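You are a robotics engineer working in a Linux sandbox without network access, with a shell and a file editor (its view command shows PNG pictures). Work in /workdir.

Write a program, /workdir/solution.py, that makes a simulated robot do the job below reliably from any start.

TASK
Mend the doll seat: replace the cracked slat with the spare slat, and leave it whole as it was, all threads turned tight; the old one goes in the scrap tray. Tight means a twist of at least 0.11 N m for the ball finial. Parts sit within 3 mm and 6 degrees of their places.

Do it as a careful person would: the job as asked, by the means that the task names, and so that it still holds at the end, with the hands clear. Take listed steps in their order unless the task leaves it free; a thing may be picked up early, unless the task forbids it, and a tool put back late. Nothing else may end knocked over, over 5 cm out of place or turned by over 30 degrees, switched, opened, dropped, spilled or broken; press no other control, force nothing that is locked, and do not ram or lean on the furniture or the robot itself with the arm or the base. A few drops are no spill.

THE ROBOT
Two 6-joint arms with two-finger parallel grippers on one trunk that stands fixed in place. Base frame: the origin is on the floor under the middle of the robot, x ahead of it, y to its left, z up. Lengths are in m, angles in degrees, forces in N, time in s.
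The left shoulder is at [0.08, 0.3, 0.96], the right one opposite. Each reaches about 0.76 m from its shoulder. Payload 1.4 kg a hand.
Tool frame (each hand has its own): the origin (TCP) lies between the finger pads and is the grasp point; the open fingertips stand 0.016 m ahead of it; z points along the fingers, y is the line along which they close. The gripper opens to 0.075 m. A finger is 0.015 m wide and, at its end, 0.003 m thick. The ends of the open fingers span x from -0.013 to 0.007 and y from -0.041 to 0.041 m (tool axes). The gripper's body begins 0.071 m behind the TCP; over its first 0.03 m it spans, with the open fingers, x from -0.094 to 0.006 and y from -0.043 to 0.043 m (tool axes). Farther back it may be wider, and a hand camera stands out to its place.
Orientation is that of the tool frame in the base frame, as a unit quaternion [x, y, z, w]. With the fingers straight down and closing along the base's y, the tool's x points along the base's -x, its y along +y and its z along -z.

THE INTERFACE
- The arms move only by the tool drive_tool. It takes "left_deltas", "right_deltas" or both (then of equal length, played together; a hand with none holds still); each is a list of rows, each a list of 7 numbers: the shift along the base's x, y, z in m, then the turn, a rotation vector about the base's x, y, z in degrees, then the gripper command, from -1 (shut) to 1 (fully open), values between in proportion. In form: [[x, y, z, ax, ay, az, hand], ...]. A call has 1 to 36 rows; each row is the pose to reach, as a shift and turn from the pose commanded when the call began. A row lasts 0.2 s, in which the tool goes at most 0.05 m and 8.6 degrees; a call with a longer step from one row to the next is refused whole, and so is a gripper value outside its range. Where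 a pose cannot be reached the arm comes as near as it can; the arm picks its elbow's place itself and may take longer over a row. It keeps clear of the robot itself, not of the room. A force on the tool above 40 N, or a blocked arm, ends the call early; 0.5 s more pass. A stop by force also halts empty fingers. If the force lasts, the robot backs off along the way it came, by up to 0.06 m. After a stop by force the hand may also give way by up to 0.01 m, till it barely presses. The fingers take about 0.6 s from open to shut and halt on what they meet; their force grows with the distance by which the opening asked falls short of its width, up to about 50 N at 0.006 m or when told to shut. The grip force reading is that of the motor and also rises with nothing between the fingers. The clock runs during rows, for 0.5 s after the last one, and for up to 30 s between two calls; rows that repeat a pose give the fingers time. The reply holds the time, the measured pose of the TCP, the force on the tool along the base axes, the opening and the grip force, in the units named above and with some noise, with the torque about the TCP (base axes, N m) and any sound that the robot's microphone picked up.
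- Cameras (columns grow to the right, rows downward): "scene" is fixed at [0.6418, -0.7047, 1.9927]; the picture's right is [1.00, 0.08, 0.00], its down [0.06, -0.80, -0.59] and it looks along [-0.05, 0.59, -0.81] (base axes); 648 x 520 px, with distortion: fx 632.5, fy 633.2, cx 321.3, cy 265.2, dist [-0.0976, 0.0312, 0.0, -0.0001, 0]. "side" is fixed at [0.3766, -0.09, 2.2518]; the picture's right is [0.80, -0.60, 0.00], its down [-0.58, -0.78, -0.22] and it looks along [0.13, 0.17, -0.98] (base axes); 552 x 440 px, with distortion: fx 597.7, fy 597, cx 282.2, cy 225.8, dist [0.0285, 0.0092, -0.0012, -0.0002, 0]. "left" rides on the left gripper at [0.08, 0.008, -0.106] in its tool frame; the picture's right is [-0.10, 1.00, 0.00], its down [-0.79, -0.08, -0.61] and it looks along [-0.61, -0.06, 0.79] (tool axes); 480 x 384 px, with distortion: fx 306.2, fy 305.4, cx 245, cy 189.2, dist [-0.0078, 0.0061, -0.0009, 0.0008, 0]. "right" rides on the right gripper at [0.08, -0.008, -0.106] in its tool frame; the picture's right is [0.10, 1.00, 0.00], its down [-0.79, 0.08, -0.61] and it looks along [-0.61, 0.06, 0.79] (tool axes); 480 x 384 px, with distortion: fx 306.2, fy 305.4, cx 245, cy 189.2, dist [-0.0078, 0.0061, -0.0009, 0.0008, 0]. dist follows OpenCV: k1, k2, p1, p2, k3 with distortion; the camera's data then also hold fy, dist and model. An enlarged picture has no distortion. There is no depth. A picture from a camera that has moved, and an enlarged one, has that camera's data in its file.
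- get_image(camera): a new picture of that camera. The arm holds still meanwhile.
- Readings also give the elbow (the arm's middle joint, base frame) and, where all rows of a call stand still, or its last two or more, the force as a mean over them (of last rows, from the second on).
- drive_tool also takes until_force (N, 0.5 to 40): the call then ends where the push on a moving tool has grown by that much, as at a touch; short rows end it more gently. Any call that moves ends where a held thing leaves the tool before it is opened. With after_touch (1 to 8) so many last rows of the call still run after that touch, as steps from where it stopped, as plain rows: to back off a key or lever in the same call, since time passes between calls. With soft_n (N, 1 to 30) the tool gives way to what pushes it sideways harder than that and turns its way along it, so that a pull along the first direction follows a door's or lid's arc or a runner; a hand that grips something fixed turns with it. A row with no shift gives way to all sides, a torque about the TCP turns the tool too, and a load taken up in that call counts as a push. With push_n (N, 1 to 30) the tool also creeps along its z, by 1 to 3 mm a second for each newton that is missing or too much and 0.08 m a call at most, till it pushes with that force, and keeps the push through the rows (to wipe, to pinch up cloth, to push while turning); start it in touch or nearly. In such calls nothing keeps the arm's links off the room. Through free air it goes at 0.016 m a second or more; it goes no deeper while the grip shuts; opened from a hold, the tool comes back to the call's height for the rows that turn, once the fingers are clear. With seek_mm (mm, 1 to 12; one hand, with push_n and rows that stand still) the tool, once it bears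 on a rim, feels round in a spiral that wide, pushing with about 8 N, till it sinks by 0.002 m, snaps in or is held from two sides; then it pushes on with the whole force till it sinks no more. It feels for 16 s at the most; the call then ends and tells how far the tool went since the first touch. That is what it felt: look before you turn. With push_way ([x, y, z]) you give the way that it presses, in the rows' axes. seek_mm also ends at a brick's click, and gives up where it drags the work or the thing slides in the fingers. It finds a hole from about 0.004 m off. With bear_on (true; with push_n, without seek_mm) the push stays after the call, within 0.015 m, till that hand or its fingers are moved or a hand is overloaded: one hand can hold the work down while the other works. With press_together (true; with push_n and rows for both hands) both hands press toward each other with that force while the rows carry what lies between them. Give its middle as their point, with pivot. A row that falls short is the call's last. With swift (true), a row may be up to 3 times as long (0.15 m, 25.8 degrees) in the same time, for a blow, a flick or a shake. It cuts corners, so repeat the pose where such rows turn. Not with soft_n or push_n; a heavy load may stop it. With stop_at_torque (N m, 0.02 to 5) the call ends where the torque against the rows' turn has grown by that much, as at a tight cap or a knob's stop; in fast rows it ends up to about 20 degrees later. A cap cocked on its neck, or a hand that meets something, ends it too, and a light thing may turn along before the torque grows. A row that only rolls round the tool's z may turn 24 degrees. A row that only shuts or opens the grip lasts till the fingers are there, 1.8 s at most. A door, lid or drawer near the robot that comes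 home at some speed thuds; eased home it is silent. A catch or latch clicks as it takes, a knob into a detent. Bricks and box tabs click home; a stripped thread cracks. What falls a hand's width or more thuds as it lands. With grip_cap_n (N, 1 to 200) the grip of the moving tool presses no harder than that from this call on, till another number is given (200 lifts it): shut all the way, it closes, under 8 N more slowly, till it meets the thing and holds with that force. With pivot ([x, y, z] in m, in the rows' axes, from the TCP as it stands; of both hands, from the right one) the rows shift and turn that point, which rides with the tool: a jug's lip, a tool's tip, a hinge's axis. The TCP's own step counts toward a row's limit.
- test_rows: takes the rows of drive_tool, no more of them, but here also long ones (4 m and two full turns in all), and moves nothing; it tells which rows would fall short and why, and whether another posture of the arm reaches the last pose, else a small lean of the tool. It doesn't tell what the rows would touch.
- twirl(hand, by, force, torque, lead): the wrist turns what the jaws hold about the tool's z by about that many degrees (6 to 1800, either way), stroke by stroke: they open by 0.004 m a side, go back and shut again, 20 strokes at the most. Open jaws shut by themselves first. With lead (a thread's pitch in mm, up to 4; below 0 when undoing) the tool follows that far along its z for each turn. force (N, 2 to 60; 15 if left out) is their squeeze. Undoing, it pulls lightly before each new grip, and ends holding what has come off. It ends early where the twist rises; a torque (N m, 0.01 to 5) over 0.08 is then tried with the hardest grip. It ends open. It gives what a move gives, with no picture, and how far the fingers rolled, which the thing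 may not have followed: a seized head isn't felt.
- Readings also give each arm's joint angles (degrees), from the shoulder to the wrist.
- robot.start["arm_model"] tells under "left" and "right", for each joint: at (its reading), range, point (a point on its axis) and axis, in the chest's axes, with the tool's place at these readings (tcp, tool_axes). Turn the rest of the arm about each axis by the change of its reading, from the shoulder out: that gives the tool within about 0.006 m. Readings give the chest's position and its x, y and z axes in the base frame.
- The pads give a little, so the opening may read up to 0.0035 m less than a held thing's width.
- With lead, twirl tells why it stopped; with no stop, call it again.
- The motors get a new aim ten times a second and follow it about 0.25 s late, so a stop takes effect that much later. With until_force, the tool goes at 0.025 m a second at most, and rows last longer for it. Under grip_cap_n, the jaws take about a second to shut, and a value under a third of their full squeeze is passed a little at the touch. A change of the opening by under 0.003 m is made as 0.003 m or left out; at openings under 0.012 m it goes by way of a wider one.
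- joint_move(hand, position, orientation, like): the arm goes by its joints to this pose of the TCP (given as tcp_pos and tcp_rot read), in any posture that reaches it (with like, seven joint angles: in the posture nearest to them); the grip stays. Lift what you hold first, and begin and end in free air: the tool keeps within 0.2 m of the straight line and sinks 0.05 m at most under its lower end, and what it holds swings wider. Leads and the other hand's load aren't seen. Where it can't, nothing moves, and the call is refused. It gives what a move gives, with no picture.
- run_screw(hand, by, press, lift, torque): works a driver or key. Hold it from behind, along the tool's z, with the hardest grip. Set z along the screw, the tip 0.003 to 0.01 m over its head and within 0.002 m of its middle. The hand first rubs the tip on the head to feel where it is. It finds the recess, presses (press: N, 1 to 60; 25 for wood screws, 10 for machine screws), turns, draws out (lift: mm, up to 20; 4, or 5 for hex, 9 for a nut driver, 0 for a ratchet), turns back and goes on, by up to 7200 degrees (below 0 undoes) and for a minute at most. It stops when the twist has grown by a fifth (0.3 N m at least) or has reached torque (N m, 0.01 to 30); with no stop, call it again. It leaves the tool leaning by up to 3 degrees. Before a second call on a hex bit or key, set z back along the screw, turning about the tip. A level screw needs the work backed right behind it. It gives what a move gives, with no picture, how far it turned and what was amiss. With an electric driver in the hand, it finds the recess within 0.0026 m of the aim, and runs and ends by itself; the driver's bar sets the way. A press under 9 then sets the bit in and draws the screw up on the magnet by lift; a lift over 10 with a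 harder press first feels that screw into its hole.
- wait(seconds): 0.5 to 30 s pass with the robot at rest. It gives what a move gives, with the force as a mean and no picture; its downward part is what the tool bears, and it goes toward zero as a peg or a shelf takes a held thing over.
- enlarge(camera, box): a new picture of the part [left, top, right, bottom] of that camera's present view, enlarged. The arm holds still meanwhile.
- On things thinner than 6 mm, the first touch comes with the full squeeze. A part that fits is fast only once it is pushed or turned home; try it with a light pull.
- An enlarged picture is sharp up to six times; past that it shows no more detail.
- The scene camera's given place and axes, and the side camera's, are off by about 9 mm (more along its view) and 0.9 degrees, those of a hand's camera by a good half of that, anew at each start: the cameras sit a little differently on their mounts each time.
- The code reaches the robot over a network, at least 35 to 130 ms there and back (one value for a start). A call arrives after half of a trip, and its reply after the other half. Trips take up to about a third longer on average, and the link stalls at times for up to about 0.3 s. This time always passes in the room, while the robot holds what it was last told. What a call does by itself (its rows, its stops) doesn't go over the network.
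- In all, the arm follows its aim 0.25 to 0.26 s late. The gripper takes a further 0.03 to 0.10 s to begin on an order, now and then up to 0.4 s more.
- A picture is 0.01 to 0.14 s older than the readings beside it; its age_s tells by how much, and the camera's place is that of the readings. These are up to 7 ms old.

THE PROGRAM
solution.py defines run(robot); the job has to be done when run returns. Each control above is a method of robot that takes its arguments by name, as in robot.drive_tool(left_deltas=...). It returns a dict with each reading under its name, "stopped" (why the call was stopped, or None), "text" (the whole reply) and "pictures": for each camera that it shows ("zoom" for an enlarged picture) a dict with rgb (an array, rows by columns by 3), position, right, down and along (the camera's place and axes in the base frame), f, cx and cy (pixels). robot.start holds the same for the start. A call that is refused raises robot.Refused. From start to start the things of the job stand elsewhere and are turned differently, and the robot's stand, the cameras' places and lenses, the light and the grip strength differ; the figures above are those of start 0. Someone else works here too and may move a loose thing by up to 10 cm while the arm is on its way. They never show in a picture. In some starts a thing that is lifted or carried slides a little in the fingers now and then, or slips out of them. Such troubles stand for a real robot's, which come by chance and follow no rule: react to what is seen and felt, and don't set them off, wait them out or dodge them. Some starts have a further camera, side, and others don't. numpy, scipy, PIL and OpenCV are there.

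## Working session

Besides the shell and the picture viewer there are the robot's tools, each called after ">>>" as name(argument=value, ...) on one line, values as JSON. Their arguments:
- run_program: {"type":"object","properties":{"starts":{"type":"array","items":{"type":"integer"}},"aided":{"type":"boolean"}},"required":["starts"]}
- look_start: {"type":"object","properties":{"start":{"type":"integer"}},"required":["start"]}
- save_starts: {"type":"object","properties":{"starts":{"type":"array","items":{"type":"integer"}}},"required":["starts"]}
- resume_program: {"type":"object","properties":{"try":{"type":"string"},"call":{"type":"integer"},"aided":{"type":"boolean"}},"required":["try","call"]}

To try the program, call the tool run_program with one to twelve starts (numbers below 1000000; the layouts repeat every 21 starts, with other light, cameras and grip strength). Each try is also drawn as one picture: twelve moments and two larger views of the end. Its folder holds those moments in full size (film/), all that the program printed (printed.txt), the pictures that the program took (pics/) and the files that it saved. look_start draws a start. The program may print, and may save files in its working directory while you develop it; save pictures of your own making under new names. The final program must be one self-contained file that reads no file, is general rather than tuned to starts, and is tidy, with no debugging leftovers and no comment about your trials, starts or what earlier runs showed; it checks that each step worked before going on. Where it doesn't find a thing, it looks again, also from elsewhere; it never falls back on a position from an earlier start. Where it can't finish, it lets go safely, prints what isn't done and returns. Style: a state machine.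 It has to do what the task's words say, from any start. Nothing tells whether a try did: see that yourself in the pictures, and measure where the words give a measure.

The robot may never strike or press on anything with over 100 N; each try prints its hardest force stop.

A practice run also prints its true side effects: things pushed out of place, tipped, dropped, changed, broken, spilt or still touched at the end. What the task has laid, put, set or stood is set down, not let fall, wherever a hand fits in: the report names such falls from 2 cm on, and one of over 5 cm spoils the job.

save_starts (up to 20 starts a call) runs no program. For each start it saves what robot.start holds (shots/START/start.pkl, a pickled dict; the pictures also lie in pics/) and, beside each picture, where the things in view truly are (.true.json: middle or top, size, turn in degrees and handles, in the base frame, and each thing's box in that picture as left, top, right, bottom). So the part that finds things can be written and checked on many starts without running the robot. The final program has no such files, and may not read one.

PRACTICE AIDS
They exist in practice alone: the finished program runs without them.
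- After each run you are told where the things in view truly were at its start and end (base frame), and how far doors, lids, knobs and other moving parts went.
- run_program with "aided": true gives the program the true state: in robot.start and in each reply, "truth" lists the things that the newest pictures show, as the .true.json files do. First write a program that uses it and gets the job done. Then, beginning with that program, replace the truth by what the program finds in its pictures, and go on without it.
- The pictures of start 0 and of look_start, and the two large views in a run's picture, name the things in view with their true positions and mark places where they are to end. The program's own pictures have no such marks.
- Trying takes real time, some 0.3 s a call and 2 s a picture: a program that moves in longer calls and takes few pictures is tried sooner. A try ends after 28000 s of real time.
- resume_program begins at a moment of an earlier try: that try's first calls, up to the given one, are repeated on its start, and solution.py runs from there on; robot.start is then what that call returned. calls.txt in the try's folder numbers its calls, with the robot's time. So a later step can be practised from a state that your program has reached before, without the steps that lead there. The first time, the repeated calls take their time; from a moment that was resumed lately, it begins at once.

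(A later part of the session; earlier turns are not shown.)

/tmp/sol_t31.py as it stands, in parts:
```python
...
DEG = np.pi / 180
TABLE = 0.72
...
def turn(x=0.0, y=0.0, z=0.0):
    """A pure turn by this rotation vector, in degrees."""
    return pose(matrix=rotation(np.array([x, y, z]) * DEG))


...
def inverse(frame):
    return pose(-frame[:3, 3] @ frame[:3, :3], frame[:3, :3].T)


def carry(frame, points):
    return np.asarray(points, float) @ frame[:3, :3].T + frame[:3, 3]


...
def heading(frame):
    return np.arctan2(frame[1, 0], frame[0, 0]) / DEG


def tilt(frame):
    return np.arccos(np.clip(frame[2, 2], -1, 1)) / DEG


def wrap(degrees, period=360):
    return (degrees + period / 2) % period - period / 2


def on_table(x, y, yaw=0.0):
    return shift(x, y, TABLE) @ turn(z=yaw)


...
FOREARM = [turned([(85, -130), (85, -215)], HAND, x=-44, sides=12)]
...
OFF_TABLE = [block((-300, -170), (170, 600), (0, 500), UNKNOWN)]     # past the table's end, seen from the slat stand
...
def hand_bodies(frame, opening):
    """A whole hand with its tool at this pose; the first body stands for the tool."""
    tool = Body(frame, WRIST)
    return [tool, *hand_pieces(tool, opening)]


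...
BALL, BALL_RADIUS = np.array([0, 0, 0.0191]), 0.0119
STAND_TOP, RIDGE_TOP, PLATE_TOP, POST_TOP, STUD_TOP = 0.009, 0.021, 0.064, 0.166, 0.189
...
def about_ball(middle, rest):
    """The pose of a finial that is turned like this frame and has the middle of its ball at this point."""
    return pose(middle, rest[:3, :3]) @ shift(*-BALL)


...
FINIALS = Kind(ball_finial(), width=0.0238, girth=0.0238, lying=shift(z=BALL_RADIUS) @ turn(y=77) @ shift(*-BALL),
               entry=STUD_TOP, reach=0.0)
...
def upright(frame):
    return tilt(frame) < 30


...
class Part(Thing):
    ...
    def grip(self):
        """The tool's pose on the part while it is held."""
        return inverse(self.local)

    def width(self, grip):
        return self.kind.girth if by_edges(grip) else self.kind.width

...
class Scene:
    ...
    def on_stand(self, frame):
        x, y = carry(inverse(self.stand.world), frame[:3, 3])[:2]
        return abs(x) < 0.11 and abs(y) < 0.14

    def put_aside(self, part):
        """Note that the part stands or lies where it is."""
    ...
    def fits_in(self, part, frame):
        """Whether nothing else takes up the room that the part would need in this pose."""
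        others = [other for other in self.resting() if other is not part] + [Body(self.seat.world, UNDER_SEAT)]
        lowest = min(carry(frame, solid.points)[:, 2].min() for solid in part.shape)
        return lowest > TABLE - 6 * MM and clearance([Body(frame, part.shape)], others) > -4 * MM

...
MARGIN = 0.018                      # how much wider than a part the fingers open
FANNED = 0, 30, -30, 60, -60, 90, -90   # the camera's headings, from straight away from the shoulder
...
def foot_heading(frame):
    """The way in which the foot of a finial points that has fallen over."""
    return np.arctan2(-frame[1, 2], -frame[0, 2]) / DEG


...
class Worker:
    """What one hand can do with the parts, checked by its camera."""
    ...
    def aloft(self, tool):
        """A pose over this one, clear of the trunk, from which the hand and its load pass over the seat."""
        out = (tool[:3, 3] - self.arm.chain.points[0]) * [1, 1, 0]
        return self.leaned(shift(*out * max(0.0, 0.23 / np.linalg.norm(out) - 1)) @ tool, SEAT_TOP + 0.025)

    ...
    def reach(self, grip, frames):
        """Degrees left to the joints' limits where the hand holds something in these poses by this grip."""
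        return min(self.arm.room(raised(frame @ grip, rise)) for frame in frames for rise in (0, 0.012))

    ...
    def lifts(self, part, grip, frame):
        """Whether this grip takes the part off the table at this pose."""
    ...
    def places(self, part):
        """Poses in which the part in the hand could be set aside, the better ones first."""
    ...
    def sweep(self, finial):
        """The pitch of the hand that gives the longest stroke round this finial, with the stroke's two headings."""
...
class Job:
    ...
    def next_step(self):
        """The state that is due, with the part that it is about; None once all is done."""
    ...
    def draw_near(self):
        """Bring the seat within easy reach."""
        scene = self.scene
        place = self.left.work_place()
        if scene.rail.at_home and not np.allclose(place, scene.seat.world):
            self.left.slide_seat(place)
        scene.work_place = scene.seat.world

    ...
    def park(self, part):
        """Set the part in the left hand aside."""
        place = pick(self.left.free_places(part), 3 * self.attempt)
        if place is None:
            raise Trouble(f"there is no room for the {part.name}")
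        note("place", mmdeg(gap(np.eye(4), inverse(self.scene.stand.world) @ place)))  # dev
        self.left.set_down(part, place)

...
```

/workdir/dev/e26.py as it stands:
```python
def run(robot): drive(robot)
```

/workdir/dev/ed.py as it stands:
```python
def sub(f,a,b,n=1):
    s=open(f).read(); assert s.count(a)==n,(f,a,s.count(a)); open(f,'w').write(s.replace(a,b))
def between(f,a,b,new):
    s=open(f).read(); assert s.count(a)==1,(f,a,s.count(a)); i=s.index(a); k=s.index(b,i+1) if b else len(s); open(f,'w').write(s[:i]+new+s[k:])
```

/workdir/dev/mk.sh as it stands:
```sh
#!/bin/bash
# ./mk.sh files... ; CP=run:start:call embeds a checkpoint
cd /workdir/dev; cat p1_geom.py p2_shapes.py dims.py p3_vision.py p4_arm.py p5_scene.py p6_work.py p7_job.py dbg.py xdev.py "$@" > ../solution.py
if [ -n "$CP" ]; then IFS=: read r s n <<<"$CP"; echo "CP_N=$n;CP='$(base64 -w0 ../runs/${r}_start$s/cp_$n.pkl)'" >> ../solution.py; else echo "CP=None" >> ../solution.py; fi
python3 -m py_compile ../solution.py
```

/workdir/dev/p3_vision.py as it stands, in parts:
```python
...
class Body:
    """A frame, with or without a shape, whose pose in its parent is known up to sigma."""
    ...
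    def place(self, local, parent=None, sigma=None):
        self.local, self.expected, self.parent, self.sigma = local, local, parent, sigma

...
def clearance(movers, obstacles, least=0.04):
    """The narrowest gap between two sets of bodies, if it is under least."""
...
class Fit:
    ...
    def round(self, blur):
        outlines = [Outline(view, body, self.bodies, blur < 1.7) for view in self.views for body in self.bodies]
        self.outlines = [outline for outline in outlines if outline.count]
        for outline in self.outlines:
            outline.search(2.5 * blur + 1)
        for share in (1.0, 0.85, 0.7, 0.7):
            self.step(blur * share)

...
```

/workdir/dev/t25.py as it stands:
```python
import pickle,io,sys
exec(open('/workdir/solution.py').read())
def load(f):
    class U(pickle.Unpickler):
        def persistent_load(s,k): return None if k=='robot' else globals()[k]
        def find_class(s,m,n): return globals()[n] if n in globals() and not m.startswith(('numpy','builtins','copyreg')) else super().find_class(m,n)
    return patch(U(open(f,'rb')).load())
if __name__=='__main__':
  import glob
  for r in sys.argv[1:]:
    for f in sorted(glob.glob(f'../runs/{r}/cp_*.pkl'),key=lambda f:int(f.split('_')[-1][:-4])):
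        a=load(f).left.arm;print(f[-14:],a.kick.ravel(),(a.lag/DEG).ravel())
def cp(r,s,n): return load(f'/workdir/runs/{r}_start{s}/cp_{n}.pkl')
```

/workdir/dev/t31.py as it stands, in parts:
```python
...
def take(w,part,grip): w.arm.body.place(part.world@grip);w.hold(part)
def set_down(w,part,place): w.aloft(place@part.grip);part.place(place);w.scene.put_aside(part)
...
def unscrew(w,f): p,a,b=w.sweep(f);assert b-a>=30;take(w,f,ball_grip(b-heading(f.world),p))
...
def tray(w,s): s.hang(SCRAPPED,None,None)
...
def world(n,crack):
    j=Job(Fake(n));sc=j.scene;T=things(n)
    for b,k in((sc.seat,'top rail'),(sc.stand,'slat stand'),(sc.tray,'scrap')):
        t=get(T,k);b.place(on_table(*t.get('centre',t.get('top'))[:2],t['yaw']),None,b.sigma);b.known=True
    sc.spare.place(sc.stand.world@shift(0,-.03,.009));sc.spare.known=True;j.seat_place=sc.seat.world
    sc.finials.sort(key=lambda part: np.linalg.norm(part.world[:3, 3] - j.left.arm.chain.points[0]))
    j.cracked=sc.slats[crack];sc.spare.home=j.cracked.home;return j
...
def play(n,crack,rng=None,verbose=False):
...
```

```bash
cd /workdir/dev; cat dims.py; diff bak11/p6_work.py p6_work.py | head -150; sed -n 1,75p p2_shapes.py
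```

```text
def seat_frame():
    """The seat without its loose parts. Origin: on the table between the posts; y points to the back."""
    solids = [block((-82, 82), (-131, 13), (52, 64), WOOD, 1.0)]
    for side in (-1, 1):
        solids += [block((side * 66, side * 80), (-10.9, 10.9), (62, 166), GREEN),
                   block((side * 58.1, side * 80), (-10.9, 10.9), (0, 54), GREEN),
                   turned([(3, 165), (3, 189)], STEEL, x=side * 72, sides=12)]
        solids += [block((side * 58.1, side * 66), (lip * 4.6, lip * 10.9), (62, 166), GREEN) for lip in (-1, 1)]
    return solids


def top_rail():
    bar = [(i * x, k * y, z) for i, k, z in product((-1, 1), (-1, 1), (0, 14)) for x, y in ((84, 9), (82, 11))]
    crest = plate([(41.5 * x, 33 - 19 * x * x) for x in np.linspace(-1, 1, 13)], 4, GREEN)
    return [Solid(bar, GREEN), crest] + [turned([(3.6, 13.9), (3.6, 14.03)], HOLE, x=x) for x in (-72, 72)]


def back_slat():
    tabs = [block((side * 57.7, side * 65.5), (-4, 4), (0, 34), GREEN) for side in (-1, 1)]
    cuts = np.linspace(-1, 1, 7)
    return tabs + [plate([(57.7 * x, z) for x in ends for z in (8.7, 29.5 - 5.1 * x * x)], 4, GREEN)
                   for ends in zip(cuts, cuts[1:])]


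def ball_finial():
    ball = [(11.95 * np.sin(a), 19.1 - 11.95 * np.cos(a)) for a in np.linspace(0.3, np.pi - 0.1, 12)]
    profiles = ball, [(7.9, 0), (7.9, 4.4), (6, 5.9)], [(6, 4.4), (6, 10)]
    return [turned(profile, IVORY) for profile in profiles] + [turned([(3.3, -0.03), (3.3, 0.1)], HOLE, sides=12)]


def slat_stand():
    ridges = [block((-72, 72), (slot + side * 4.6, slot + side * 12.5), (8, 21), WOOD)
              for slot in (-90, -30, 30, 90) for side in (-1, 1)]
    return [block((-110, 110), (-140, 140), (0, 9), WOOD)] + ridges


def scrap_tray():
    solids = [block((-100, 100), (-75, 75), (0, 4), RED)]
    for side in (-1, 1):
        solids += [block((side * 97, side * 100), (-75, 75), (0, 35), RED),
                   block((-100, 100), (side * 72, side * 75), (0, 35), RED)]
    return solids


def finger(side):
    """One finger in tool axes, with its pad at y = 0."""
    sections = [(16.5, -6, 3.5), (-8, -25, 8), (-36, -49, 15.5), (-48, -68, 19), (-55, -95, 21), (-72, -95, 25)]
    rings = [[(x, side * y, z) for x in (back, 7) for y in (-0.3, thickness)] for z, back, thickness in sections]
    return [Solid(lower + upper, HAND) for lower, upper in zip(rings, rings[1:])]


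FRAME, STAND, TRAY = seat_frame(), slat_stand(), scrap_tray()
FINGERS = {side: finger(side) for side in (-1, 1)}
PALM = [block((-94, 9), (-45, 45), (-110, -64), HAND)]
WRIST = [block((9, 70), (-20, 20), (-130, -112), HAND), block((70, 106), (-27, 27), (-136, -97), HAND),
         turned([(32, -110), (32, -135)], HAND, x=-44, sides=8), turned([(62, -135), (62, -215)], HAND, x=-44, sides=8)]
FOREARM = [turned([(85, -130), (85, -215)], HAND, x=-44, sides=12)]
UNDER_SEAT = [block((-80, 80), (-129, 11), (0, 58), WOOD)]
TRUNK = [block((-100, 140), (-450, 450), (840, 920), HAND)]
OFF_TABLE = [block((-300, -170), (170, 600), (0, 500), UNKNOWN)]     # past the table's end, seen from the slat stand

9a10
> FANNED = 0, 30, -30, 60, -60, 90, -90   # the camera's headings, from straight away from the shoulder
16a18,22
> def foot_heading(frame):
>     """The way in which the foot of a finial points that has fallen over."""
>     return np.arctan2(-frame[1, 2], -frame[0, 2]) / DEG
> 
> 
199a206
>         out = azimuth(self.arm, frame[:3, 3])
201,205c208,213
<             out = azimuth(self.arm, frame[:3, 3]) - heading(frame)
<             return [[ball_grip(out + yaw, pitch) for yaw in (0, 30, -30, 60, -60, 90, -90)]
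<                     for pitch in (self.sweep(part)[0], 0)]
<         return [[ball_grip(yaw, sense * pitch, 0.005) for pitch in pitches for yaw, sense in ((0, 1), (180, -1))]
<                 for pitches in ((34, 40, 45), (60, 77, 95, 110))]
---
>             return [[ball_grip(out - heading(frame) + yaw, pitch) for pitch in pitches for yaw in FANNED]
>                     for pitches in ([self.sweep(part)[0]], [0, 20, 34, 44])]
>         foot = out if tilt(frame) > 150 else foot_heading(frame)
>         level = inverse(frame) @ about_ball(carry(frame, BALL), np.eye(4))
>         return [[level @ ball_grip(foot + yaw, pitch, 0.005) for pitch in pitches for yaw in yaws] for yaws, pitches
>                 in (((0, 20, -20, 40, -40), (44, 36, 20, 0)), ((180, 160, -160, 140, -140), (0, 20, 36, 44)))]
221,231c229
<             rims = [(x, y, STAND_TOP) for x in (0.093, -0.093) for y in (0.09, 0.025, -0.09)]
<             spots = [(x, y, 0) for y in (0.315, 0.28, 0.24, 0.2) for x in (0.11, 0.04, -0.03, 0.18)]
<             rims, spots = ([shift(*spot) @ turn(z=azimuth(self.arm, spot)) for spot in carry(stand, group)]
<                            for group in (rims, spots))
<             facing = turn(z=180 - heading(part.grip))
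<             standing = [spot @ turn(z=yaw) @ facing
<                         for spot in rims * bool(tilt(part.grip) > 165) + spots for yaw in (0, 30, -30, 60, -60)]
<             rolled = turn(z=90 - np.arctan2(part.grip[1, 1], part.grip[0, 1]) / DEG)
<             lying = [spot @ turn(z=yaw) @ part.kind.lying @ turn(z=sense) @ rolled
<                      for spot in spots for yaw in (180, 120, -120, 90, -90) for sense in (0, 180)]
<             return standing + lying if tilt(part.grip) > 130 else lying
---
>             return self.finial_places(part.grip)
239a238,250
>     def finial_places(self, grip):
>         """Where a finial stands up if this grip allows it; then where it lies flattest with its foot to the far side."""
>         rims = [(x, y, STAND_TOP) for x in (0.093, -0.093) for y in (0.09, 0.025, -0.09)]
>         spots = [(x, y, 0) for y in (0.19, 0.23, 0.27, 0.31) for x in (0.11, 0.04, -0.03, 0.18)]
>         rims, spots = ([shift(*spot) @ turn(z=azimuth(self.arm, spot)) for spot in carry(self.scene.stand.world, group)]
>                        for group in (rims, spots))
>         standing = [spot @ turn(z=yaw + 180 - heading(grip)) for yaw in FANNED for spot in rims + spots]
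>         rests = [fingers_down(yaw, pitch) @ inverse(grip) for pitch in (-20, -10, 0, 10, 20, 30, 42) for yaw in FANNED]
>         rests = sorted((rest for rest in rests if tilt(rest) > 72),
>                        key=lambda rest: max(tilt(rest), 85) + abs(foot_heading(rest)) / 3)
>         lying = [spot @ about_ball([0, 0, BALL_RADIUS], rest) for rest in rests[:12] for spot in spots[:12]]
>         return standing * bool(tilt(grip) > 130) + lying
> 
272a284,304
>     def examine(self, finial):
>         """Look at a finial from close by and from several sides to see where it has come to rest, and how."""
>         arm, scene, shots = self.arm, self.scene, []
>         frame = about_ball(carry(finial.world, BALL), turn(z=azimuth(arm, finial.world[:3, 3])))
>         arm.set_opening(FULL_OPENING)
>         for yaw in (-45, 45, 0):
>             hovers = (ball_grip(yaw, pitch, -distance) for distance in (0.04, 0.09, 0.2) for pitch in (0, 15, 30, 44))
>             hover = next((hover for hover in hovers if self.lifts(finial, hover, frame)), None)
>             if hover is not None:
>                 self.fly(frame @ hover)
>                 arm.move(frame @ hover, speed=0.12)
>                 shots.append(arm.shoot())
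>         if not shots:
>             raise Trouble(f"the {finial.name} is out of reach")
>         scene.lose(finial)
>         dumpviews(arm, shots)  # dev
>         if not scene.find_part(finial, shots):
>             raise Missing(finial)
>         tr(arm.link, "finial")  # dev
>         finial.unsure = False
> 
275c307,312
<         arm = self.arm
---
>         arm, attitude = self.arm, part.world
>         rolls = part.kind is FINIALS and not upright(attitude)
> 
>         def goal():
>             return (about_ball(carry(part.world, BALL), attitude) if rolls else part.world) @ grip
> 
277,279c314,316
<         self.travel(lambda: raised(part.world @ grip, 0.03), part.landmark)
<         self.align(arm.body, lambda: self.leaned(raised(part.world @ grip, 0.025)), 3 * MM, rise=8 * MM)
<         arm.move(part.world @ grip, speed=0.05)
---
>         self.travel(lambda: raised(goal(), 0.03), part.landmark)
>         self.align(arm.body, lambda: self.leaned(raised(goal(), 0.025)), 3 * MM, rise=8 * MM)
>         arm.move(goal(), speed=0.05)
281,282c318,322
<         self.align(arm.body, lambda: part.world @ grip, 1.0 * MM, 0.03)
<         if by_edges(grip):
---
>         if rolls:
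>             self.align(arm.body, goal, 2.0 * MM, rise=2.5 * MM)
>         else:
>             self.align(arm.body, goal, 1.0 * MM, 0.03)
>         if by_edges(grip) and not rolls:
310a351,358
>     def glide(self, part, home, height, rocking):
>         """Move an engaged part straight up or down to this height on the seat; rocking works it past a pinch."""
>         now = self.scene.on_seat(part)[2, 3]
>         heights = np.linspace(now, height, int(abs(height - now) / 0.003) * rocking + 2)[1:]
>         leans = [turn(*carry(turn(z=90 * count), [1.8, 0, 0])) for count in range(len(heights) - 1)] + [np.eye(4)]
>         goals = [self.scene.seat.world @ raised(home, height - home[2, 3]) @ lean for height, lean in zip(heights, leans)]
>         self.arm.move(*[self.tool_for(part, goal) for goal in goals], speed=0.007 if rocking else 0.03)
> 
312,314c360,361
<         """Lift the part in the hand straight off the seat."""
<         scene, arm = self.scene, self.arm
<         height = scene.on_seat(part)[2, 3]
---
>         """Lift the part in the hand straight off the seat; if the seat comes along, go back and rock the part."""
>         scene, arm, jams = self.scene, self.arm, 0
318,321c365,372
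<         while height < STUD_TOP + 3 * MM:
<             step = min(0.04, STUD_TOP + 10 * MM - height)
<             arm.move(self.tool_for(part, scene.seat.world @ raised(home, height + step - home[2, 3])), speed=0.03)
<             rise = scene.apart(part, self.look(blur=12.0))[2, 3] - height
---
>         while (height := scene.on_seat(part)[2, 3]) < STUD_TOP + 3 * MM:
>             step = min(0.025 if jams else 0.035, STUD_TOP + 10 * MM - height)
>             before = arm.tool, arm.error, arm.offset, scene.seat.local
>             self.glide(part, home, height + step, jams > 0)
>             try:
>                 rise = scene.apart(part, self.look(blur=12.0))[2, 3] - height
>             except Missing:
>                 rise = 0.0
323,325c374,381
<             if rise < step / 4:
<                 raise Trouble(f"the {part.name} does not come out")
<             height += rise
---
>             if rise < 0.75 * step - 4 * MM:
>                 tool, arm.error, arm.offset, scene.seat.local = before
>                 arm.move(tool, speed=0.03)
>                 self.look(blur=12.0)
>                 self.measure(part)
>                 jams += 1
>                 if jams > 3:
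>                     raise Trouble(f"the {part.name} does not come out")
338c394
<         drop, tolerance = (0.007, 2.5 * MM) if local[2, 3] > 0.005 else (0.018, 7 * MM)
---
>         drop, tolerance = (0.007, 2.5 * MM) if self.scene.on_stand(place) else (0.018, 7 * MM)
364c420,421
<         self.look()
---
>         if not part.unsure:


# ---------------------------------------------------------------- shapes (sizes in mm)

UNKNOWN, GREEN, WOOD, IVORY, STEEL, RED, HOLE, HAND = range(8)


class Solid:
    """A convex piece of one material."""

    def __init__(self, points, material):
        self.material = material
        points = np.asarray(points, float) * MM
        hull = ConvexHull(points)
        self.points = points[hull.vertices]
        first = np.unique(hull.equations.round(6), axis=0, return_index=True)[1]
        self.planes = hull.equations[first]
        self.centre = (points.min(0) + points.max(0)) / 2
        self.radius = np.linalg.norm(points - self.centre, axis=1).max()
        normal = hull.equations[:, :3]
        edges = []
        for face, others in enumerate(hull.neighbors):
            for corner, other in enumerate(others):
                if other > face and normal[face] @ normal[other] < 0.99999:
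                    ends = np.delete(hull.simplices[face], corner)
                    edges.append([points[ends[0]], points[ends[1]], normal[face], normal[other]])
        self.edges = np.array(edges)
        along = [np.linspace(a, b, int(np.linalg.norm(b - a) / 0.008) + 2)[1:-1] for a, b in self.edges[:, :2]]
        self.rim = np.concatenate([self.points] + along)

    def distance(self, points):
        """At least how far outside each point lies; below zero inside."""
        return (points @ self.planes[:, :3].T + self.planes[:, 3]).max(-1)

    def hit(self, origin, rays):
        """Distance along each unit ray (inf where it misses) and the normal there."""
        reach = np.full(len(rays), np.inf)
        normals = np.zeros((len(rays), 3))
        to_centre = self.centre - origin
        near = np.nonzero(to_centre @ to_centre - (rays @ to_centre) ** 2 < self.radius ** 2)[0]
        if len(near):
            slope = rays[near] @ self.planes[:, :3].T
            slope[np.abs(slope) < 1e-12] = 1e-12
            cross = -(self.planes[:, :3] @ origin + self.planes[:, 3]) / slope
            entries = np.where(slope < 0, cross, -np.inf)
            entry = entries.max(1)
            inside = (entry > 0) & (entry < np.where(slope > 0, cross, np.inf).min(1))
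            reach[near[inside]] = entry[inside]
            normals[near[inside]] = self.planes[entries.argmax(1)[inside], :3]
        return reach, normals


def block(xs, ys, zs, material, bevel=0.0):
    """A box; bevel is cut off all its edges."""
    points = []
    for full in range(3):
        ranges = [sorted(ends) for ends in (xs, ys, zs)]
        ranges = [(a, b) if i == full else (a + bevel, b - bevel) for i, (a, b) in enumerate(ranges)]
        points += [(x, y, z) for x in ranges[0] for y in ranges[1] for z in ranges[2]]
    return Solid(np.unique(points, axis=0), material)


def plate(outline, half_thickness, material):
    """A convex outline in x and z, drawn out along y."""
    return Solid([(x, y, z) for x, z in outline for y in (-half_thickness, half_thickness)], material)


def turned(profile, material, x=0.0, y=0.0, sides=24):
    """A convex profile of (radius, z) spun about the upright through x, y."""
    angles = np.arange(sides) * 2 * np.pi / sides
    grow = 2 / (1 + np.cos(np.pi / sides))
    return Solid([(x + grow * r * np.cos(a), y + grow * r * np.sin(a), z) for r, z in profile for a in angles],
                 material)

#DIMS
```

```bash
cd /workdir/dev; cat > t54.py <<'E'
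exec(open('t31.py').read().split("if __name__")[0])
save=OFF_TABLE[:]
OFF_TABLE[:]=[]
def sd(w,part,place):
    tool=place@part.grip;O=[Body(w.scene.stand.world,save)]
    L=inverse(w.scene.stand.world)
    print('   ',part.name,(carry(L,place[:3,3])*1e3).round(),'hand',round(1e3*clearance(hand_bodies(tool,.04),O,.1)),'fore',round(1e3*clearance([Body(tool,FOREARM)],O,.1)),'wristpos',(carry(L@tool,[-.044,0,-.2])*1e3).round())
    set_down(w,part,place)
Worker.set_down=sd
for n in (0,2,4,12,14,20):
    print(n,play(n,0)[0])
E
python3 t54.py; grep -n "def clearance" -A28 p3_vision.py; grep -h "leant\|shelf" ../runs/054_start*/printed.txt | head; ls ../runs/054_start3 | grep -v "^f0\|^f1\|^cp_" | head -20
```

```text
    right finial [ 40. 190.   0.] hand 100 fore 100 wristpos [ 48. 232. 226.]
    left finial [-30. 190.   0.] hand 70 fore 52 wristpos [-29. 124. 220.]
    top rail [ 40. 245.   0.] hand 47 fore 96 wristpos [ 14. 245. 224.]
    top slat [  0. 127.   9.] hand 16 fore 50 wristpos [-31. 127. 243.]
    middle slat [ 40. 290.   0.] hand 50 fore 91 wristpos [  9. 290. 234.]
0 False
    right finial [110. 190.   0.] hand 100 fore 100 wristpos [122. 231. 226.]
    left finial [ 40. 190.   0.] hand 100 fore 100 wristpos [ 28. 104. 212.]
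    top rail [ 40. 245.   0.] hand 47 fore 96 wristpos [ 14. 245. 224.]
    top slat [  0. 127.   9.] hand 16 fore 50 wristpos [-31. 127. 243.]
2 False
    right finial [110. 190.   0.] hand 100 fore 100 wristpos [136. 224. 226.]
    left finial [ 40. 190.   0.] hand 100 fore 87 wristpos [  9. 132. 220.]
    top rail [ 40. 245.   0.] hand 47 fore 96 wristpos [ 14. 245. 224.]
    top slat [ -0. 127.   9.] hand 16 fore 50 wristpos [-31. 127. 243.]
    middle slat [ 40. 290.   0.] hand 50 fore 91 wristpos [  9. 290. 234.]
4 False
    right finial [110. 190.   0.] hand 100 fore 100 wristpos [112. 196. 230.]
    left finial [ 40. 190.   0.] hand 100 fore 100 wristpos [ 26. 104. 212.]
12 False
    right finial [110. 190.   0.] hand 100 fore 100 wristpos [112. 196. 230.]
    left finial [ 40. 190.   0.] hand 100 fore 100 wristpos [ 28. 125. 220.]
    top rail [ 40. 245.   0.] hand 47 fore 96 wristpos [ 14. 245. 224.]
    top slat [ -0. 127.   9.] hand 16 fore 50 wristpos [-31. 127. 243.]
14 False
    right finial [110. 190.   0.] hand 100 fore 100 wristpos [113. 196. 230.]
    left finial [ 40. 190.   0.] hand 100 fore 100 wristpos [ 18. 127. 220.]
    top rail [ 40. 245.   0.] hand 29 fore 62 wristpos [-22. 245. 222.]
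    top slat [  0. 127.   9.] hand 16 fore 39 wristpos [-43. 127. 243.]
20 False
23:def clearance(movers, obstacles, least=0.04):
24-    """The narrowest gap between two sets of bodies, if it is under least."""
25-    for mover in movers:
26-        for obstacle in obstacles:
27-            there = inverse(obstacle.world) @ mover.world
28-            back = inverse(there)
29-            for one in mover.shape:
30-                centre = carry(there, one.centre)
31-                for other in obstacle.shape:
32-                    if other.distance(centre) < one.radius + least:
33-                        least = min(least, other.distance(carry(there, one.rim)).min(),
34-                                    one.distance(carry(back, other.rim)).min())
35-    return least
36-
37-
38-def ramp(values, low, high):
39-    return np.clip((values - low) / (high - low), 0, 1)
40-
41-
42-def chroma(rgb):
43-    logs = np.log(rgb + 8)
44-    return np.stack([logs[..., 1] - logs[..., 0], logs[..., 1] - logs[..., 2]], -1)
45-
46-
47-class View:
48-    """One picture without its distortion, its material maps and the camera that took it."""
49-
50-    def __init__(self, picture, camera, neutral=None, screens=()):
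51-        self.camera, self.screens = camera, list(screens)
calls.txt
film
film.png
log.txt
pics
printed.txt
shots_1078.pkl
shots_1165.pkl
shots_1307.pkl
shots_34.pkl
solution.py
```

```bash
cd /workdir/dev; cat > t55.py <<'E'
exec(open('t31.py').read().split("if __name__")[0])
for n in range(21):
    j=world(n,0);S=j.scene.stand.world;L=inverse(S);sh=j.left.arm.chain.points[0]
    print(n,'stand',(S[:2,3]*1e3).round(),round(heading(S)),'shoulder in stand',(carry(L,sh)[:2]*1e3).round(),'seat in stand',(carry(L,j.scene.seat.world[:3,3])[:2]*1e3).round(),round(wrap(heading(j.scene.seat.world)-heading(S))),'tray',(carry(L,j.scene.tray.world[:3,3])[:2]*1e3).round(), 'pitch',[j.left.sweep(f)[0] for f in j.scene.finials])
E
python3 t55.py
```

```text
0 stand [230. 358.] -63 shoulder in stand [ -25. -178.] seat in stand [189. 183.] 93 tray [608. 198.] pitch [0, 30]
1 stand [249. 296.] -38 shoulder in stand [-151. -113.] seat in stand [305. -14.] -17 tray [ 598. -111.] pitch [10, 36]
2 stand [280. 440.] -53 shoulder in stand [ -21. -260.] seat in stand [291.  67.] 46 tray [622.  42.] pitch [0, 36]
3 stand [311. 312.] -40 shoulder in stand [-185. -171.] seat in stand [225. -29.] 21 tray [ 640. -100.] pitch [0, 30]
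4 stand [216. 311.] -37 shoulder in stand [-118. -103.] seat in stand [285.  -3.] 39 tray [596. -93.] pitch [0, 30]
5 stand [233. 332.] -54 shoulder in stand [ -76. -159.] seat in stand [251.  25.] 38 tray [559.  49.] pitch [0, 10]
6 stand [262. 455.] -61 shoulder in stand [  38. -252.] seat in stand [297.  84.] 65 tray [631. 124.] pitch [0, 30]
7 stand [218. 362.] -53 shoulder in stand [ -46. -163.] seat in stand [330.  58.] 36 tray [623.  66.] pitch [0, 36]
8 stand [239. 339.] -47 shoulder in stand [ -94. -157.] seat in stand [268. -59.] 39 tray [583. -48.] pitch [0, 10]
9 stand [212. 304.] -32 shoulder in stand [-127.  -84.] seat in stand [275. -58.] 22 tray [ 590. -171.] pitch [0, 30]
10 stand [224. 406.] -48 shoulder in stand [ -31. -193.] seat in stand [386. -42.] -32 tray [647.  19.] pitch [0, 30]
11 stand [233. 398.] -54 shoulder in stand [ -22. -198.] seat in stand [333.  72.] -6 tray [604.  94.] pitch [0, 36]
12 stand [336. 427.] -58 shoulder in stand [ -39. -301.] seat in stand [336.  -2.] -12 tray [552. 102.] pitch [10, 36]
13 stand [236. 323.] -60 shoulder in stand [ -68. -164.] seat in stand [258. 114.] -3 tray [608. 106.] pitch [0, 30]
14 stand [296. 381.] -61 shoulder in stand [ -44. -246.] seat in stand [323.  48.] -26 tray [616. 110.] pitch [10, 30]
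15 stand [298. 304.] -52 shoulder in stand [-143. -190.] seat in stand [218.  77.] 45 tray [652.  77.] pitch [0, 36]
16 stand [238. 322.] -38 shoulder in stand [-127. -127.] seat in stand [314.  -5.] -26 tray [661. -80.] pitch [0, 30]
17 stand [231. 474.] -46 shoulder in stand [   7. -244.] seat in stand [323. 100.] -40 tray [624. -15.] pitch [30, 30]
18 stand [222. 305.] -48 shoulder in stand [-105. -124.] seat in stand [222.  -0.] 66 tray [554. -10.] pitch [0, 0]
19 stand [243. 457.] -63 shoulder in stand [  57. -234.] seat in stand [197. 189.] 75 tray [579. 117.] pitch [0, 36]
20 stand [337. 383.] -49 shoulder in stand [-119. -264.] seat in stand [318. -63.] -52 tray [582. -20.] pitch [30, 30]
```

View /workdir/start0/pics/000_scene.png

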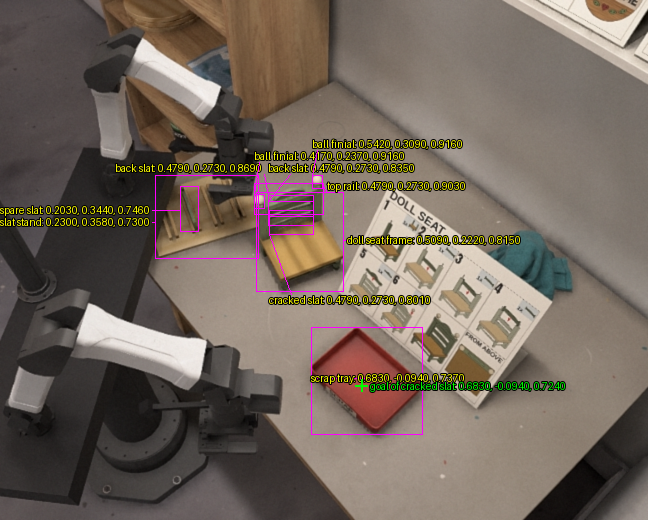

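```bash
cd /workdir/dev; cat > t56.py <<'E'
exec(open('t31.py').read().split("if __name__")[0])
for n in (0,12,20):
    j=world(n,0);sc=j.scene;w=j.left;j.draw_near();L=inverse(sc.stand.world)
    for f in sc.finials:
        w.unscrew(f);print(n,f.name,round(tilt(f.grip)))
        for place in w.places(f)[:22]:
            hand = hand_bodies(place @ f.grip, f.width(f.grip) + MARGIN) + [Body(place @ f.grip, FOREARM)]
            print('   ',(carry(L,place[:3,3])*1e3).round(),'cr',round(1e3*clearance(hand + [Body(place, f.shape)], [sc.seat], 0.03)),'reach',round(w.reach(f.grip,[place])),'clear',round(1e3*sc.clearance(place@f.grip,.042,ignore=[f])),w.lifts(f,f.grip,place)) if abs(carry(L,place[:3,3])[1])<.2 else 0
        j.park(f)
E
python3 t56.py
```

```text
0 right finial 180
    [93. 90.  9.] cr -3 reach 57 clear -15 False
    [93. 25.  9.] cr -1 reach 42 clear -8 False
    [ 93. -90.   9.] cr 30 reach 21 clear -37 False
    [-93.  90.   9.] cr 30 reach 53 clear -7 False
    [-93.  25.   9.] cr 30 reach 36 clear -24 False
    [-93. -90.   9.] cr 30 reach 12 clear -39 False
    [110. 190.   0.] cr -22 reach 44 clear -30 False
    [ 40. 190.   0.] cr 30 reach 47 clear 33 True
    [-30. 190.   0.] cr 30 reach 48 clear 40 True
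    [180. 190.   0.] cr -33 reach 38 clear -42 False
0 left finial 150
    [93. 90.  9.] cr 19 reach 24 clear -2 False
    [93. 25.  9.] cr 30 reach 10 clear -2 False
    [ 93. -90.   9.] cr 30 reach -9 clear -39 False
    [-93.  90.   9.] cr 30 reach 20 clear -2 False
    [-93.  25.   9.] cr 30 reach 6 clear -28 False
    [-93. -90.   9.] cr 30 reach -14 clear -40 False
    [110. 190.   0.] cr 3 reach 48 clear -3 False
    [ 40. 190.   0.] cr 30 reach 44 clear 9 True
    [-30. 190.   0.] cr 30 reach 42 clear 26 True
    [180. 190.   0.] cr -36 reach 56 clear -37 False
12 right finial 170
    [93. 90.  9.] cr 30 reach 55 clear -2 False
    [93. 25.  9.] cr 30 reach 62 clear -2 False
    [ 93. -90.   9.] cr 30 reach 34 clear -3 False
    [-93.  90.   9.] cr 30 reach 58 clear -1 False
    [-93.  25.   9.] cr 30 reach 56 clear -3 False
    [-93. -90.   9.] cr 30 reach 27 clear -32 False
    [110. 190.   0.] cr 30 reach 34 clear 30 True
    [ 40. 190.   0.] cr 30 reach 39 clear 34 True
    [-30. 190.   0.] cr 30 reach 41 clear 37 True
    [180. 190.   0.] cr 30 reach -90 clear 40 False
12 left finial 144
    [93. 90.  9.] cr 30 reach 48 clear -2 False
    [93. 25.  9.] cr 30 reach 32 clear -2 False
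    [ 93. -90.   9.] cr 30 reach 8 clear -1 False
    [-93.  90.   9.] cr 30 reach 43 clear -1 False
    [-93.  25.   9.] cr 30 reach 27 clear 0 False
    [-93. -90.   9.] cr 30 reach 1 clear -36 False
    [110. 190.   0.] cr 30 reach 70 clear 9 True
    [ 40. 190.   0.] cr 30 reach 72 clear 14 True
    [-30. 190.   0.] cr 30 reach 70 clear 15 True
    [180. 190.   0.] cr 30 reach 66 clear 21 True
20 right finial 170
    [93. 90.  9.] cr 30 reach 56 clear -3 False
    [93. 25.  9.] cr 30 reach 63 clear -2 False
    [ 93. -90.   9.] cr 11 reach 41 clear 1 False
    [-93.  90.   9.] cr 30 reach 62 clear -3 False
    [-93.  25.   9.] cr 30 reach 45 clear -2 False
    [-93. -90.   9.] cr 30 reach 17 clear -34 False
    [110. 190.   0.] cr 30 reach 36 clear 28 True
    [ 40. 190.   0.] cr 30 reach 44 clear 28 True
    [-30. 190.   0.] cr 30 reach 48 clear 33 True
    [180. 190.   0.] cr 30 reach -90 clear 40 False
20 left finial 150
    [93. 90.  9.] cr 30 reach 54 clear -1 False
    [93. 25.  9.] cr 30 reach 40 clear 0 False
    [ 93. -90.   9.] cr 15 reach 19 clear 3 True
    [-93.  90.   9.] cr 30 reach 39 clear -1 False
    [-93.  25.   9.] cr 30 reach 23 clear -3 False
    [-93. -90.   9.] cr 30 reach -3 clear -37 False
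    [110. 190.   0.] cr 30 reach 68 clear 9 True
    [ 40. 190.   0.] cr 30 reach 72 clear 25 True
    [-30. 190.   0.] cr 30 reach 68 clear 26 True
    [180. 190.   0.] cr 30 reach 61 clear 18 True
```

```bash
cd /workdir/dev; python3 - <<'E'
from ed import *
sub('p6_work.py',"for x in (0.093, -0.093) for y in (0.09, 0.025, -0.09)]","for x in (0.09, -0.09) for y in (0.06, 0, -0.06)]",1)
sub('p6_work.py',"for y in (0.19, 0.23, 0.27, 0.31) for x","for y in (0.31, 0.27, 0.23, 0.19) for x",1)
sub('p6_work.py',"for yaw in FANNED for spot in rims + spots]","for spot in rims + spots for yaw in FANNED]",1)
E
./mk.sh e26.py; cp ../solution.py /tmp/sol_t31.py
cat > t54.py <<'E'
exec(open('t31.py').read().split("if __name__")[0])
out=[]
def sd(w,part,place):
    tool=place@part.grip;L=inverse(w.scene.stand.world)
    out.append(f"{''.join(x[0] for x in part.name.split())}{(carry(L,place[:3,3])[:2]*1e3).round().astype(int).tolist()}r{round(w.reach(part.grip,[place]))}")
    set_down(w,part,place)
Worker.set_down=sd
for n in range(int(sys.argv[1]),21,2):
    out.clear();r=play(n,0);print(n,r[0],len(r[2]),*out,r[3] or '',flush=True)
E
python3 t54.py 0 > /tmp/a & python3 t54.py 1 > /tmp/b; wait; cat /tmp/a /tmp/b | sort -n
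```

```text
0 True 29 rf[90, -60]r20 lf[90, 60]r30 tr[40, 245]r34 ts[40, 200]r35 ms[40, 160]r36 ss[0, 127]r39 
1 True 29 rf[90, 60]r47 lf[90, 0]r12 tr[40, 245]r54 ts[40, 200]r57 ms[40, 160]r50 ss[0, 127]r54 
2 True 27 rf[90, 60]r51 lf[90, 0]r32 tr[40, 245]r28 ts[40, 200]r33 ms[40, 160]r33 
3 True 27 rf[90, 60]r48 lf[-90, 60]r17 tr[40, 245]r44 ts[40, 200]r53 ms[40, 160]r59 
4 True 29 rf[90, 60]r48 lf[90, 0]r13 tr[40, 245]r50 ts[40, 200]r53 ms[40, 160]r44 ss[0, 127]r49 
5 True 29 rf[90, 60]r51 lf[110, 310]r37 tr[40, 245]r41 ts[40, 200]r43 ms[40, 160]r45 ss[0, 127]r55 
6 True 27 rf[90, 60]r54 lf[90, 0]r28 tr[40, 245]r26 ts[40, 200]r25 ms[40, 160]r25 
7 True 29 rf[90, 60]r47 lf[90, -60]r9 tr[40, 245]r37 ts[40, 200]r38 ms[40, 160]r39 ss[0, 127]r51 
8 True 29 rf[90, 60]r54 lf[90, 0]r33 tr[40, 245]r44 ts[40, 200]r46 ms[40, 160]r48 ss[0, 127]r56 
9 True 29 rf[90, 60]r47 lf[110, 310]r68 tr[40, 245]r52 ts[40, 200]r50 ms[40, 160]r41 ss[0, 127]r49 
10 True 29 rf[90, 60]r52 lf[90, 0]r21 tr[40, 245]r35 ts[40, 200]r35 ms[40, 160]r36 ss[0, 127]r51 
11 True 27 rf[90, 60]r53 lf[90, 0]r20 tr[40, 245]r33 ts[40, 200]r34 ms[40, 160]r35 
12 True 27 rf[90, 60]r60 lf[90, 0]r43 tr[40, 200]r30 ts[40, 160]r35 ms[0, 127]r30 
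13 True 29 rf[110, 310]r16 lf[90, 60]r23 tr[40, 245]r40 ts[40, 200]r42 ms[40, 160]r43 ss[0, 127]r27 
14 True 27 rf[90, 60]r57 lf[90, 0]r24 tr[40, 245]r32 ts[40, 200]r36 ms[40, 160]r37 
15 True 27 rf[-90, 60]r47 lf[90, -60]r16 tr[40, 245]r43 ts[40, 200]r51 ms[40, 160]r53 
16 True 29 rf[90, 60]r54 lf[90, 0]r17 tr[40, 245]r50 ts[40, 200]r53 ms[40, 160]r51 ss[0, 127]r56 
17 True 30 rf[90, 60]r51 lf[90, 0]r26 tr[40, 245]r30 ts[40, 200]r29 ms[40, 160]r30 ss[-20, 127]r39 
18 True 29 rf[90, 60]r49 lf[90, 0]r36 tr[40, 245]r47 ts[40, 200]r49 ms[40, 160]r48 ss[0, 127]r53 
19 True 29 rf[90, 0]r32 lf[90, 60]r23 tr[40, 245]r23 ts[40, 200]r23 ms[40, 160]r22 ss[0, 127]r49 
20 True 27 rf[90, 60]r58 lf[90, 0]r38 tr[40, 245]r28 ts[40, 200]r40 ms[40, 160]r46 
```

```bash
cd /workdir/dev; cat > t57.py <<'E'
exec(open('t31.py').read().split("if __name__")[0])
out=[]
def sd(w,part,place):
    L=inverse(w.scene.stand.world)
    if part.kind is FINIALS:
        out.append(f"park{(carry(L,place[:3,3])[:2]*1e3).round().astype(int).tolist()}t{round(tilt(place))}")
        if not upright(place):
            w.aloft(place@part.grip);b=carry(place,BALL);part.place(about_ball(b,turn(z=foot_heading(place)+180)@turn(y=77)));w.scene.put_aside(part);return
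    set_down(w,part,place)
Worker.set_down=sd
def tk(w,part,grip):
    if part.kind is FINIALS: out.append(f"take t{round(tilt(grip))} p{round(np.arcsin(-grip[2,0])/DEG)}")
    take(w,part,grip)
Worker.take=tk
def trial(i):
    rng=np.random.default_rng(i);j=world(i%21,2);sc=j.scene;done=False;k=0;what=None
    while (st:=j.next_step()) and k<70:
        k+=1
        if not done and st[0].__name__=='fetch' and st[1] is sc.finials[i%2]:
            done=True;p=st[1];out.clear()
            for _ in range(200):
                a=rng.uniform(0,6.28);c=p.world[:2,3]+rng.uniform(.04,.1)*np.array([np.cos(a),np.sin(a)]);inv=rng.random()<.5
                F=about_ball([*c,TABLE+BALL_RADIUS+STAND_TOP*sc.on_stand(on_table(*c))],turn(z=rng.uniform(0,360))@turn(y=180 if inv else 77))
                if clearance([Body(F,p.shape)],[t for t in sc.things if t is not p])>-.0005 and sc.fits_in(p,F) and carry(inverse(sc.stand.world),F[:3,3])[0]>-.15: break
            p.place(F);sc.put_aside(p);what='inv' if inv else 'lie',(carry(inverse(sc.stand.world),F[:3,3])[:2]*1e3).round().astype(int).tolist(),round(np.hypot(c[0]-.06,c[1]-.3),2),round(1e3*clearance([p],[t for t in sc.things if t is not p and t is not sc.stand],.1))
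        try: st[0](*st[1:])
        except Trouble as e: return False,what,e
    return st is None,what,''
for i in range(int(sys.argv[1]),int(sys.argv[2]),2):
    t=time.time();r=trial(i);print(i,*r,*out[:7],round(time.time()-t),flush=True)
E
python3 t57.py 0 42 > /tmp/a & python3 t57.py 1 42 > /tmp/b; wait; cat /tmp/a /tmp/b | sort -n
```

```text
0 True ('lie', [169, -57], np.float64(0.24), 100)  take t122 p-52 park[46, 328]t77 take t147 p-33 park[90, 60]t0 take t180 p0 7
1 False ('inv', [18, -65], np.float64(0.18), 100) the left finial is out of reach 6
2 True ('inv', [88, -24], np.float64(0.26), 100)  take t44 p-44 park[93, 234]t116 take t147 p-33 park[90, 60]t0 take t180 p0 10
3 True ('inv', [-72, 123], np.float64(0.31), 100)  take t44 p-44 park[-24, 244]t126 take t139 p-41 park[-90, 60]t0 take t150 p30 take t180 p0 7
4 True ('lie', [150, 63], np.float64(0.33), 100)  take t118 p-39 park[122, 325]t85 take t147 p-33 park[90, 60]t0 take t180 p0 7
5 True ('lie', [212, 278], np.float64(0.52), 100)  take t147 p-33 park[110, 310]t0 take t170 p10 take t180 p0 7
6 True ('inv', [74, 2], np.float64(0.26), 100)  take t36 p-36 park[112, 241]t144 take t143 p-30 park[90, 60]t0 take t180 p0 9
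7 False ('lie', [116, -166], np.float64(0.15), 100) the left finial is out of reach 5
8 True ('inv', [153, 60], np.float64(0.33), 100)  take t36 p-36 park[-36, 245]t124 take t133 p-22 park[110, 310]t0 take t180 p0 7
9 True ('lie', [153, 309], np.float64(0.48), 100)  take t147 p-33 park[90, 0]t0 take t150 p30 take t180 p0 8
10 True ('lie', [138, 70], np.float64(0.33), 100)  take t128 p-28 park[118, 327]t82 take t147 p-33 park[90, 60]t0 take t180 p0 7
11 True ('inv', [153, 45], np.float64(0.3), 43)  take t44 p-44 park[42, 245]t126 take t133 p-22 park[40, 310]t0 take t144 p36 take t180 p0 8
12 True ('inv', [176, 92], np.float64(0.45), 84)  take t44 p-44 park[-30, 241]t146 take t139 p-41 park[-90, 60]t0 take t170 p10 11
13 True ('lie', [107, 135], np.float64(0.33), 52)  take t147 p-33 park[90, 60]t0 take t150 p30 take t180 p0 7
14 True ('lie', [133, 57], np.float64(0.36), 59)  take t103 p-48 park[40, 289]t85 take t147 p-33 park[90, 60]t0 take t170 p10 6
15 True ('inv', [136, -136], np.float64(0.28), 100)  take t36 p-36 park[-26, 243]t134 take t139 p-41 park[90, 60]t0 take t144 p36 take t180 p0 7
16 True ('inv', [59, 2], np.float64(0.23), 100)  take t36 p-36 park[-26, 245]t124 take t139 p-41 park[90, 60]t0 take t180 p0 7
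17 True ('lie', [158, -9], np.float64(0.27), 32)  take t139 p-41 park[-90, 60]t0 take t160 p20 take t170 p10 6
18 True ('lie', [154, 122], np.float64(0.34), 86)  take t136 p-37 park[121, 325]t83 take t147 p-33 park[90, 60]t0 take t180 p0 9
19 True ('lie', [110, 119], np.float64(0.34), 37)  take t147 p-33 park[90, 60]t0 take t144 p36 take t180 p0 7
20 False ('lie', [138, -9], np.float64(0.36), 55) the right finial is out of reach 5
21 True ('lie', [165, 20], np.float64(0.29), 51)  take t103 p-66 park[39, 329]t77 take t147 p-33 park[90, 60]t0 take t150 p30 take t180 p0 8
22 True ('lie', [120, 106], np.float64(0.37), 100)  take t103 p48 park[128, 313]t77 take t147 p-33 park[90, 60]t0 take t170 p10 7
23 True ('inv', [132, -66], np.float64(0.25), 100)  take t36 p-36 park[95, 234]t124 take t147 p-33 park[90, 0]t0 take t144 p36 take t180 p0 11
24 False ('lie', [162, -9], np.float64(0.37), 23) the right finial is out of reach 4
25 True ('lie', [116, 43], np.float64(0.28), 15)  take t84 p70 park[98, 324]t77 take t147 p-33 park[90, 0]t0 take t150 p30 take t180 p0 7
26 True ('lie', [169, 26], np.float64(0.31), 32)  take t143 p-30 park[90, 60]t0 take t180 p0 5
27 False ('inv', [129, -44], np.float64(0.23), 88) the left finial is out of reach 4
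28 True ('lie', [175, 42], np.float64(0.32), 60)  take t103 p77 park[128, 304]t77 take t147 p-33 park[90, 60]t0 take t180 p0 7
29 True ('lie', [167, 43], np.float64(0.33), 47)  take t143 p-30 park[90, 0]t0 take t170 p10 take t180 p0 5
30 True ('inv', [60, 119], np.float64(0.28), 100)  take t44 p-44 park[-25, 287]t116 take t147 p-33 park[90, 60]t0 take t180 p0 7
31 True ('lie', [148, 21], np.float64(0.26), 44)  take t136 p-37 park[-90, 60]t0 take t150 p30 take t180 p0 7
32 True ('inv', [63, 129], np.float64(0.34), 100)  take t44 p-44 park[42, 245]t126 take t133 p-22 park[40, 310]t0 take t180 p0 7
33 True ('lie', [95, -44], np.float64(0.27), 81)  take t139 p-41 park[-90, 60]t0 take t144 p36 take t170 p10 6
34 True ('inv', [154, 391], np.float64(0.6), 100)  take t44 p-44 park[-29, 285]t126 take t147 p-33 park[90, 0]t0 take t180 p0 7
35 False ('inv', [127, 49], np.float64(0.34), 18) the left finial is out of reach 4
36 False ('lie', [-76, -5], np.float64(0.21), 100) the right finial is out of reach 4
37 True ('inv', [134, -15], np.float64(0.28), 65)  take t36 p-36 park[-26, 245]t124 take t139 p-41 park[40, 310]t0 take t150 p30 take t180 p0 9
38 True ('lie', [143, 89], np.float64(0.34), 47)  take t128 p-28 park[110, 329]t82 take t147 p-33 park[90, 60]t0 take t170 p10 6
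39 False ('inv', [42, -54], np.float64(0.16), 99) the left finial is out of reach 4
40 True ('lie', [156, -65], np.float64(0.21), 100)  take t103 p-48 park[42, 289]t85 take t147 p-33 park[90, 60]t0 take t180 p0 7
41 True ('inv', [163, 46], np.float64(0.42), 52)  take t44 p-44 park[24, 235]t116 take t143 p-30 park[-90, 60]t0 take t150 p30 take t170 p10 10
```

```bash
cd /workdir/dev; cat t36.py; grep -n "## cp" ../runs/054_start12/log.txt | tail -22; ls ../runs/054_start12/*.pkl | grep shots; grep -n "## cp" ../runs/054_start3/log.txt | tail -22
```

```text
exec(open('t25.py').read().replace('__main__','x'))
def note(*a): print('  ',*a)
def shots_of(r,s,n):
    j=cp(r,s,n);S,T=pickle.load(open(f'/workdir/runs/{r}_start{s}/shots_{n}.pkl','rb'))
    j.link.call=None
    arms={a.side:a for a in j.scene.arms}
    return j,[Shot(arms[k],a,o,p) for k,a,o,p in S],T
def replay(j,shots):
    q=[[s for s in shots if s.arm.side==k] for k in('left','right')]
    j.left.tour=lambda v:q[0];j.right.tour=lambda v:q[1];j.left.rest=j.right.rest=lambda:None
    j.search(None)
def dumpshots(*a): pass
if __name__=='__main__':
    j,shots,T=shots_of(*sys.argv[1:4])
    orig=Scene.likely
    def lk(s,root,views,rests,count):
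        o=orig(s,root,views,rests,count)
        if root in s.parts: print([((f[:3,3]*1e3).round().tolist(),round(heading(f)),views.index(v)) for f,v in o])
        return o
    Scene.likely=lk
    try: replay(j,shots)
    except Trouble as e: print(e)
    print([(t['name'],t['centre']) for t in T if 'spare' in t['name']])
    from mont import mont
    mont([s.picture['rgb'][...,::-1] for s in shots[:6]],'/workdir/v/a.png',3)
364:## cp 542 remove cracked slat t=928.2
387:## cp 573 hand_over cracked slat t=965.5
395:## cp 595 scrap cracked slat t=997.0
403:## cp 612 fetch spare slat t=1061.4
416:## cp 641 fit spare slat t=1090.9
452:## cp 707 fetch middle slat t=1160.5
465:## cp 731 fit middle slat t=1185.4
504:## cp 809 fetch top slat t=1260.5
517:## cp 833 fit top slat t=1285.4
544:## cp 879 fetch top rail t=1335.5
557:## cp 903 fit top rail t=1362.4
581:## cp 950 fetch left finial t=1411.3
586:## cp 957 recover  t=1421.2
587:## cp 965 search left finial t=1437.4
588:## cp 1018 shots t=1520.1
591:## cp 1018 fetch left finial t=1520.1
630:## cp 1070 recover  t=1600.0
631:## cp 1078 fetch left finial t=1616.0
670:## cp 1131 recover  t=1670.7
671:## cp 1139 fetch left finial t=1686.2
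710:## cp 1187 recover  t=1729.1
711:## cp 1219 end t=1778.6
../runs/054_start12/shots_1018.pkl
../runs/054_start12/shots_34.pkl
598:## cp 1101 fit top rail t=1629.5
602:## cp 1103 recover  t=1635.3
603:## cp 1112 search top rail t=1651.5
604:## cp 1165 shots t=1738.4
607:## cp 1165 fetch top rail t=1738.4
620:## cp 1192 fit top rail t=1794.9
646:## cp 1239 fetch left finial t=1845.7
651:## cp 1246 recover  t=1855.8
652:## cp 1254 search left finial t=1871.5
653:## cp 1307 shots t=1958.2
656:## cp 1307 fetch left finial t=1958.2
671:## cp 1338 park left finial t=2018.0
686:## cp 1360 fetch left finial t=2046.4
722:## cp 1438 recover  t=2123.8
723:## cp 1446 fetch left finial t=2139.5
762:## cp 1531 park left finial t=2224.4
776:## cp 1549 fetch left finial t=2245.5
815:## cp 1588 recover  t=2289.6
823:## cp 1592 recover  t=2296.2
831:## cp 1595 recover  t=2301.0
839:## cp 1598 recover  t=2305.8
896:## cp 1625 end t=2350.3
```

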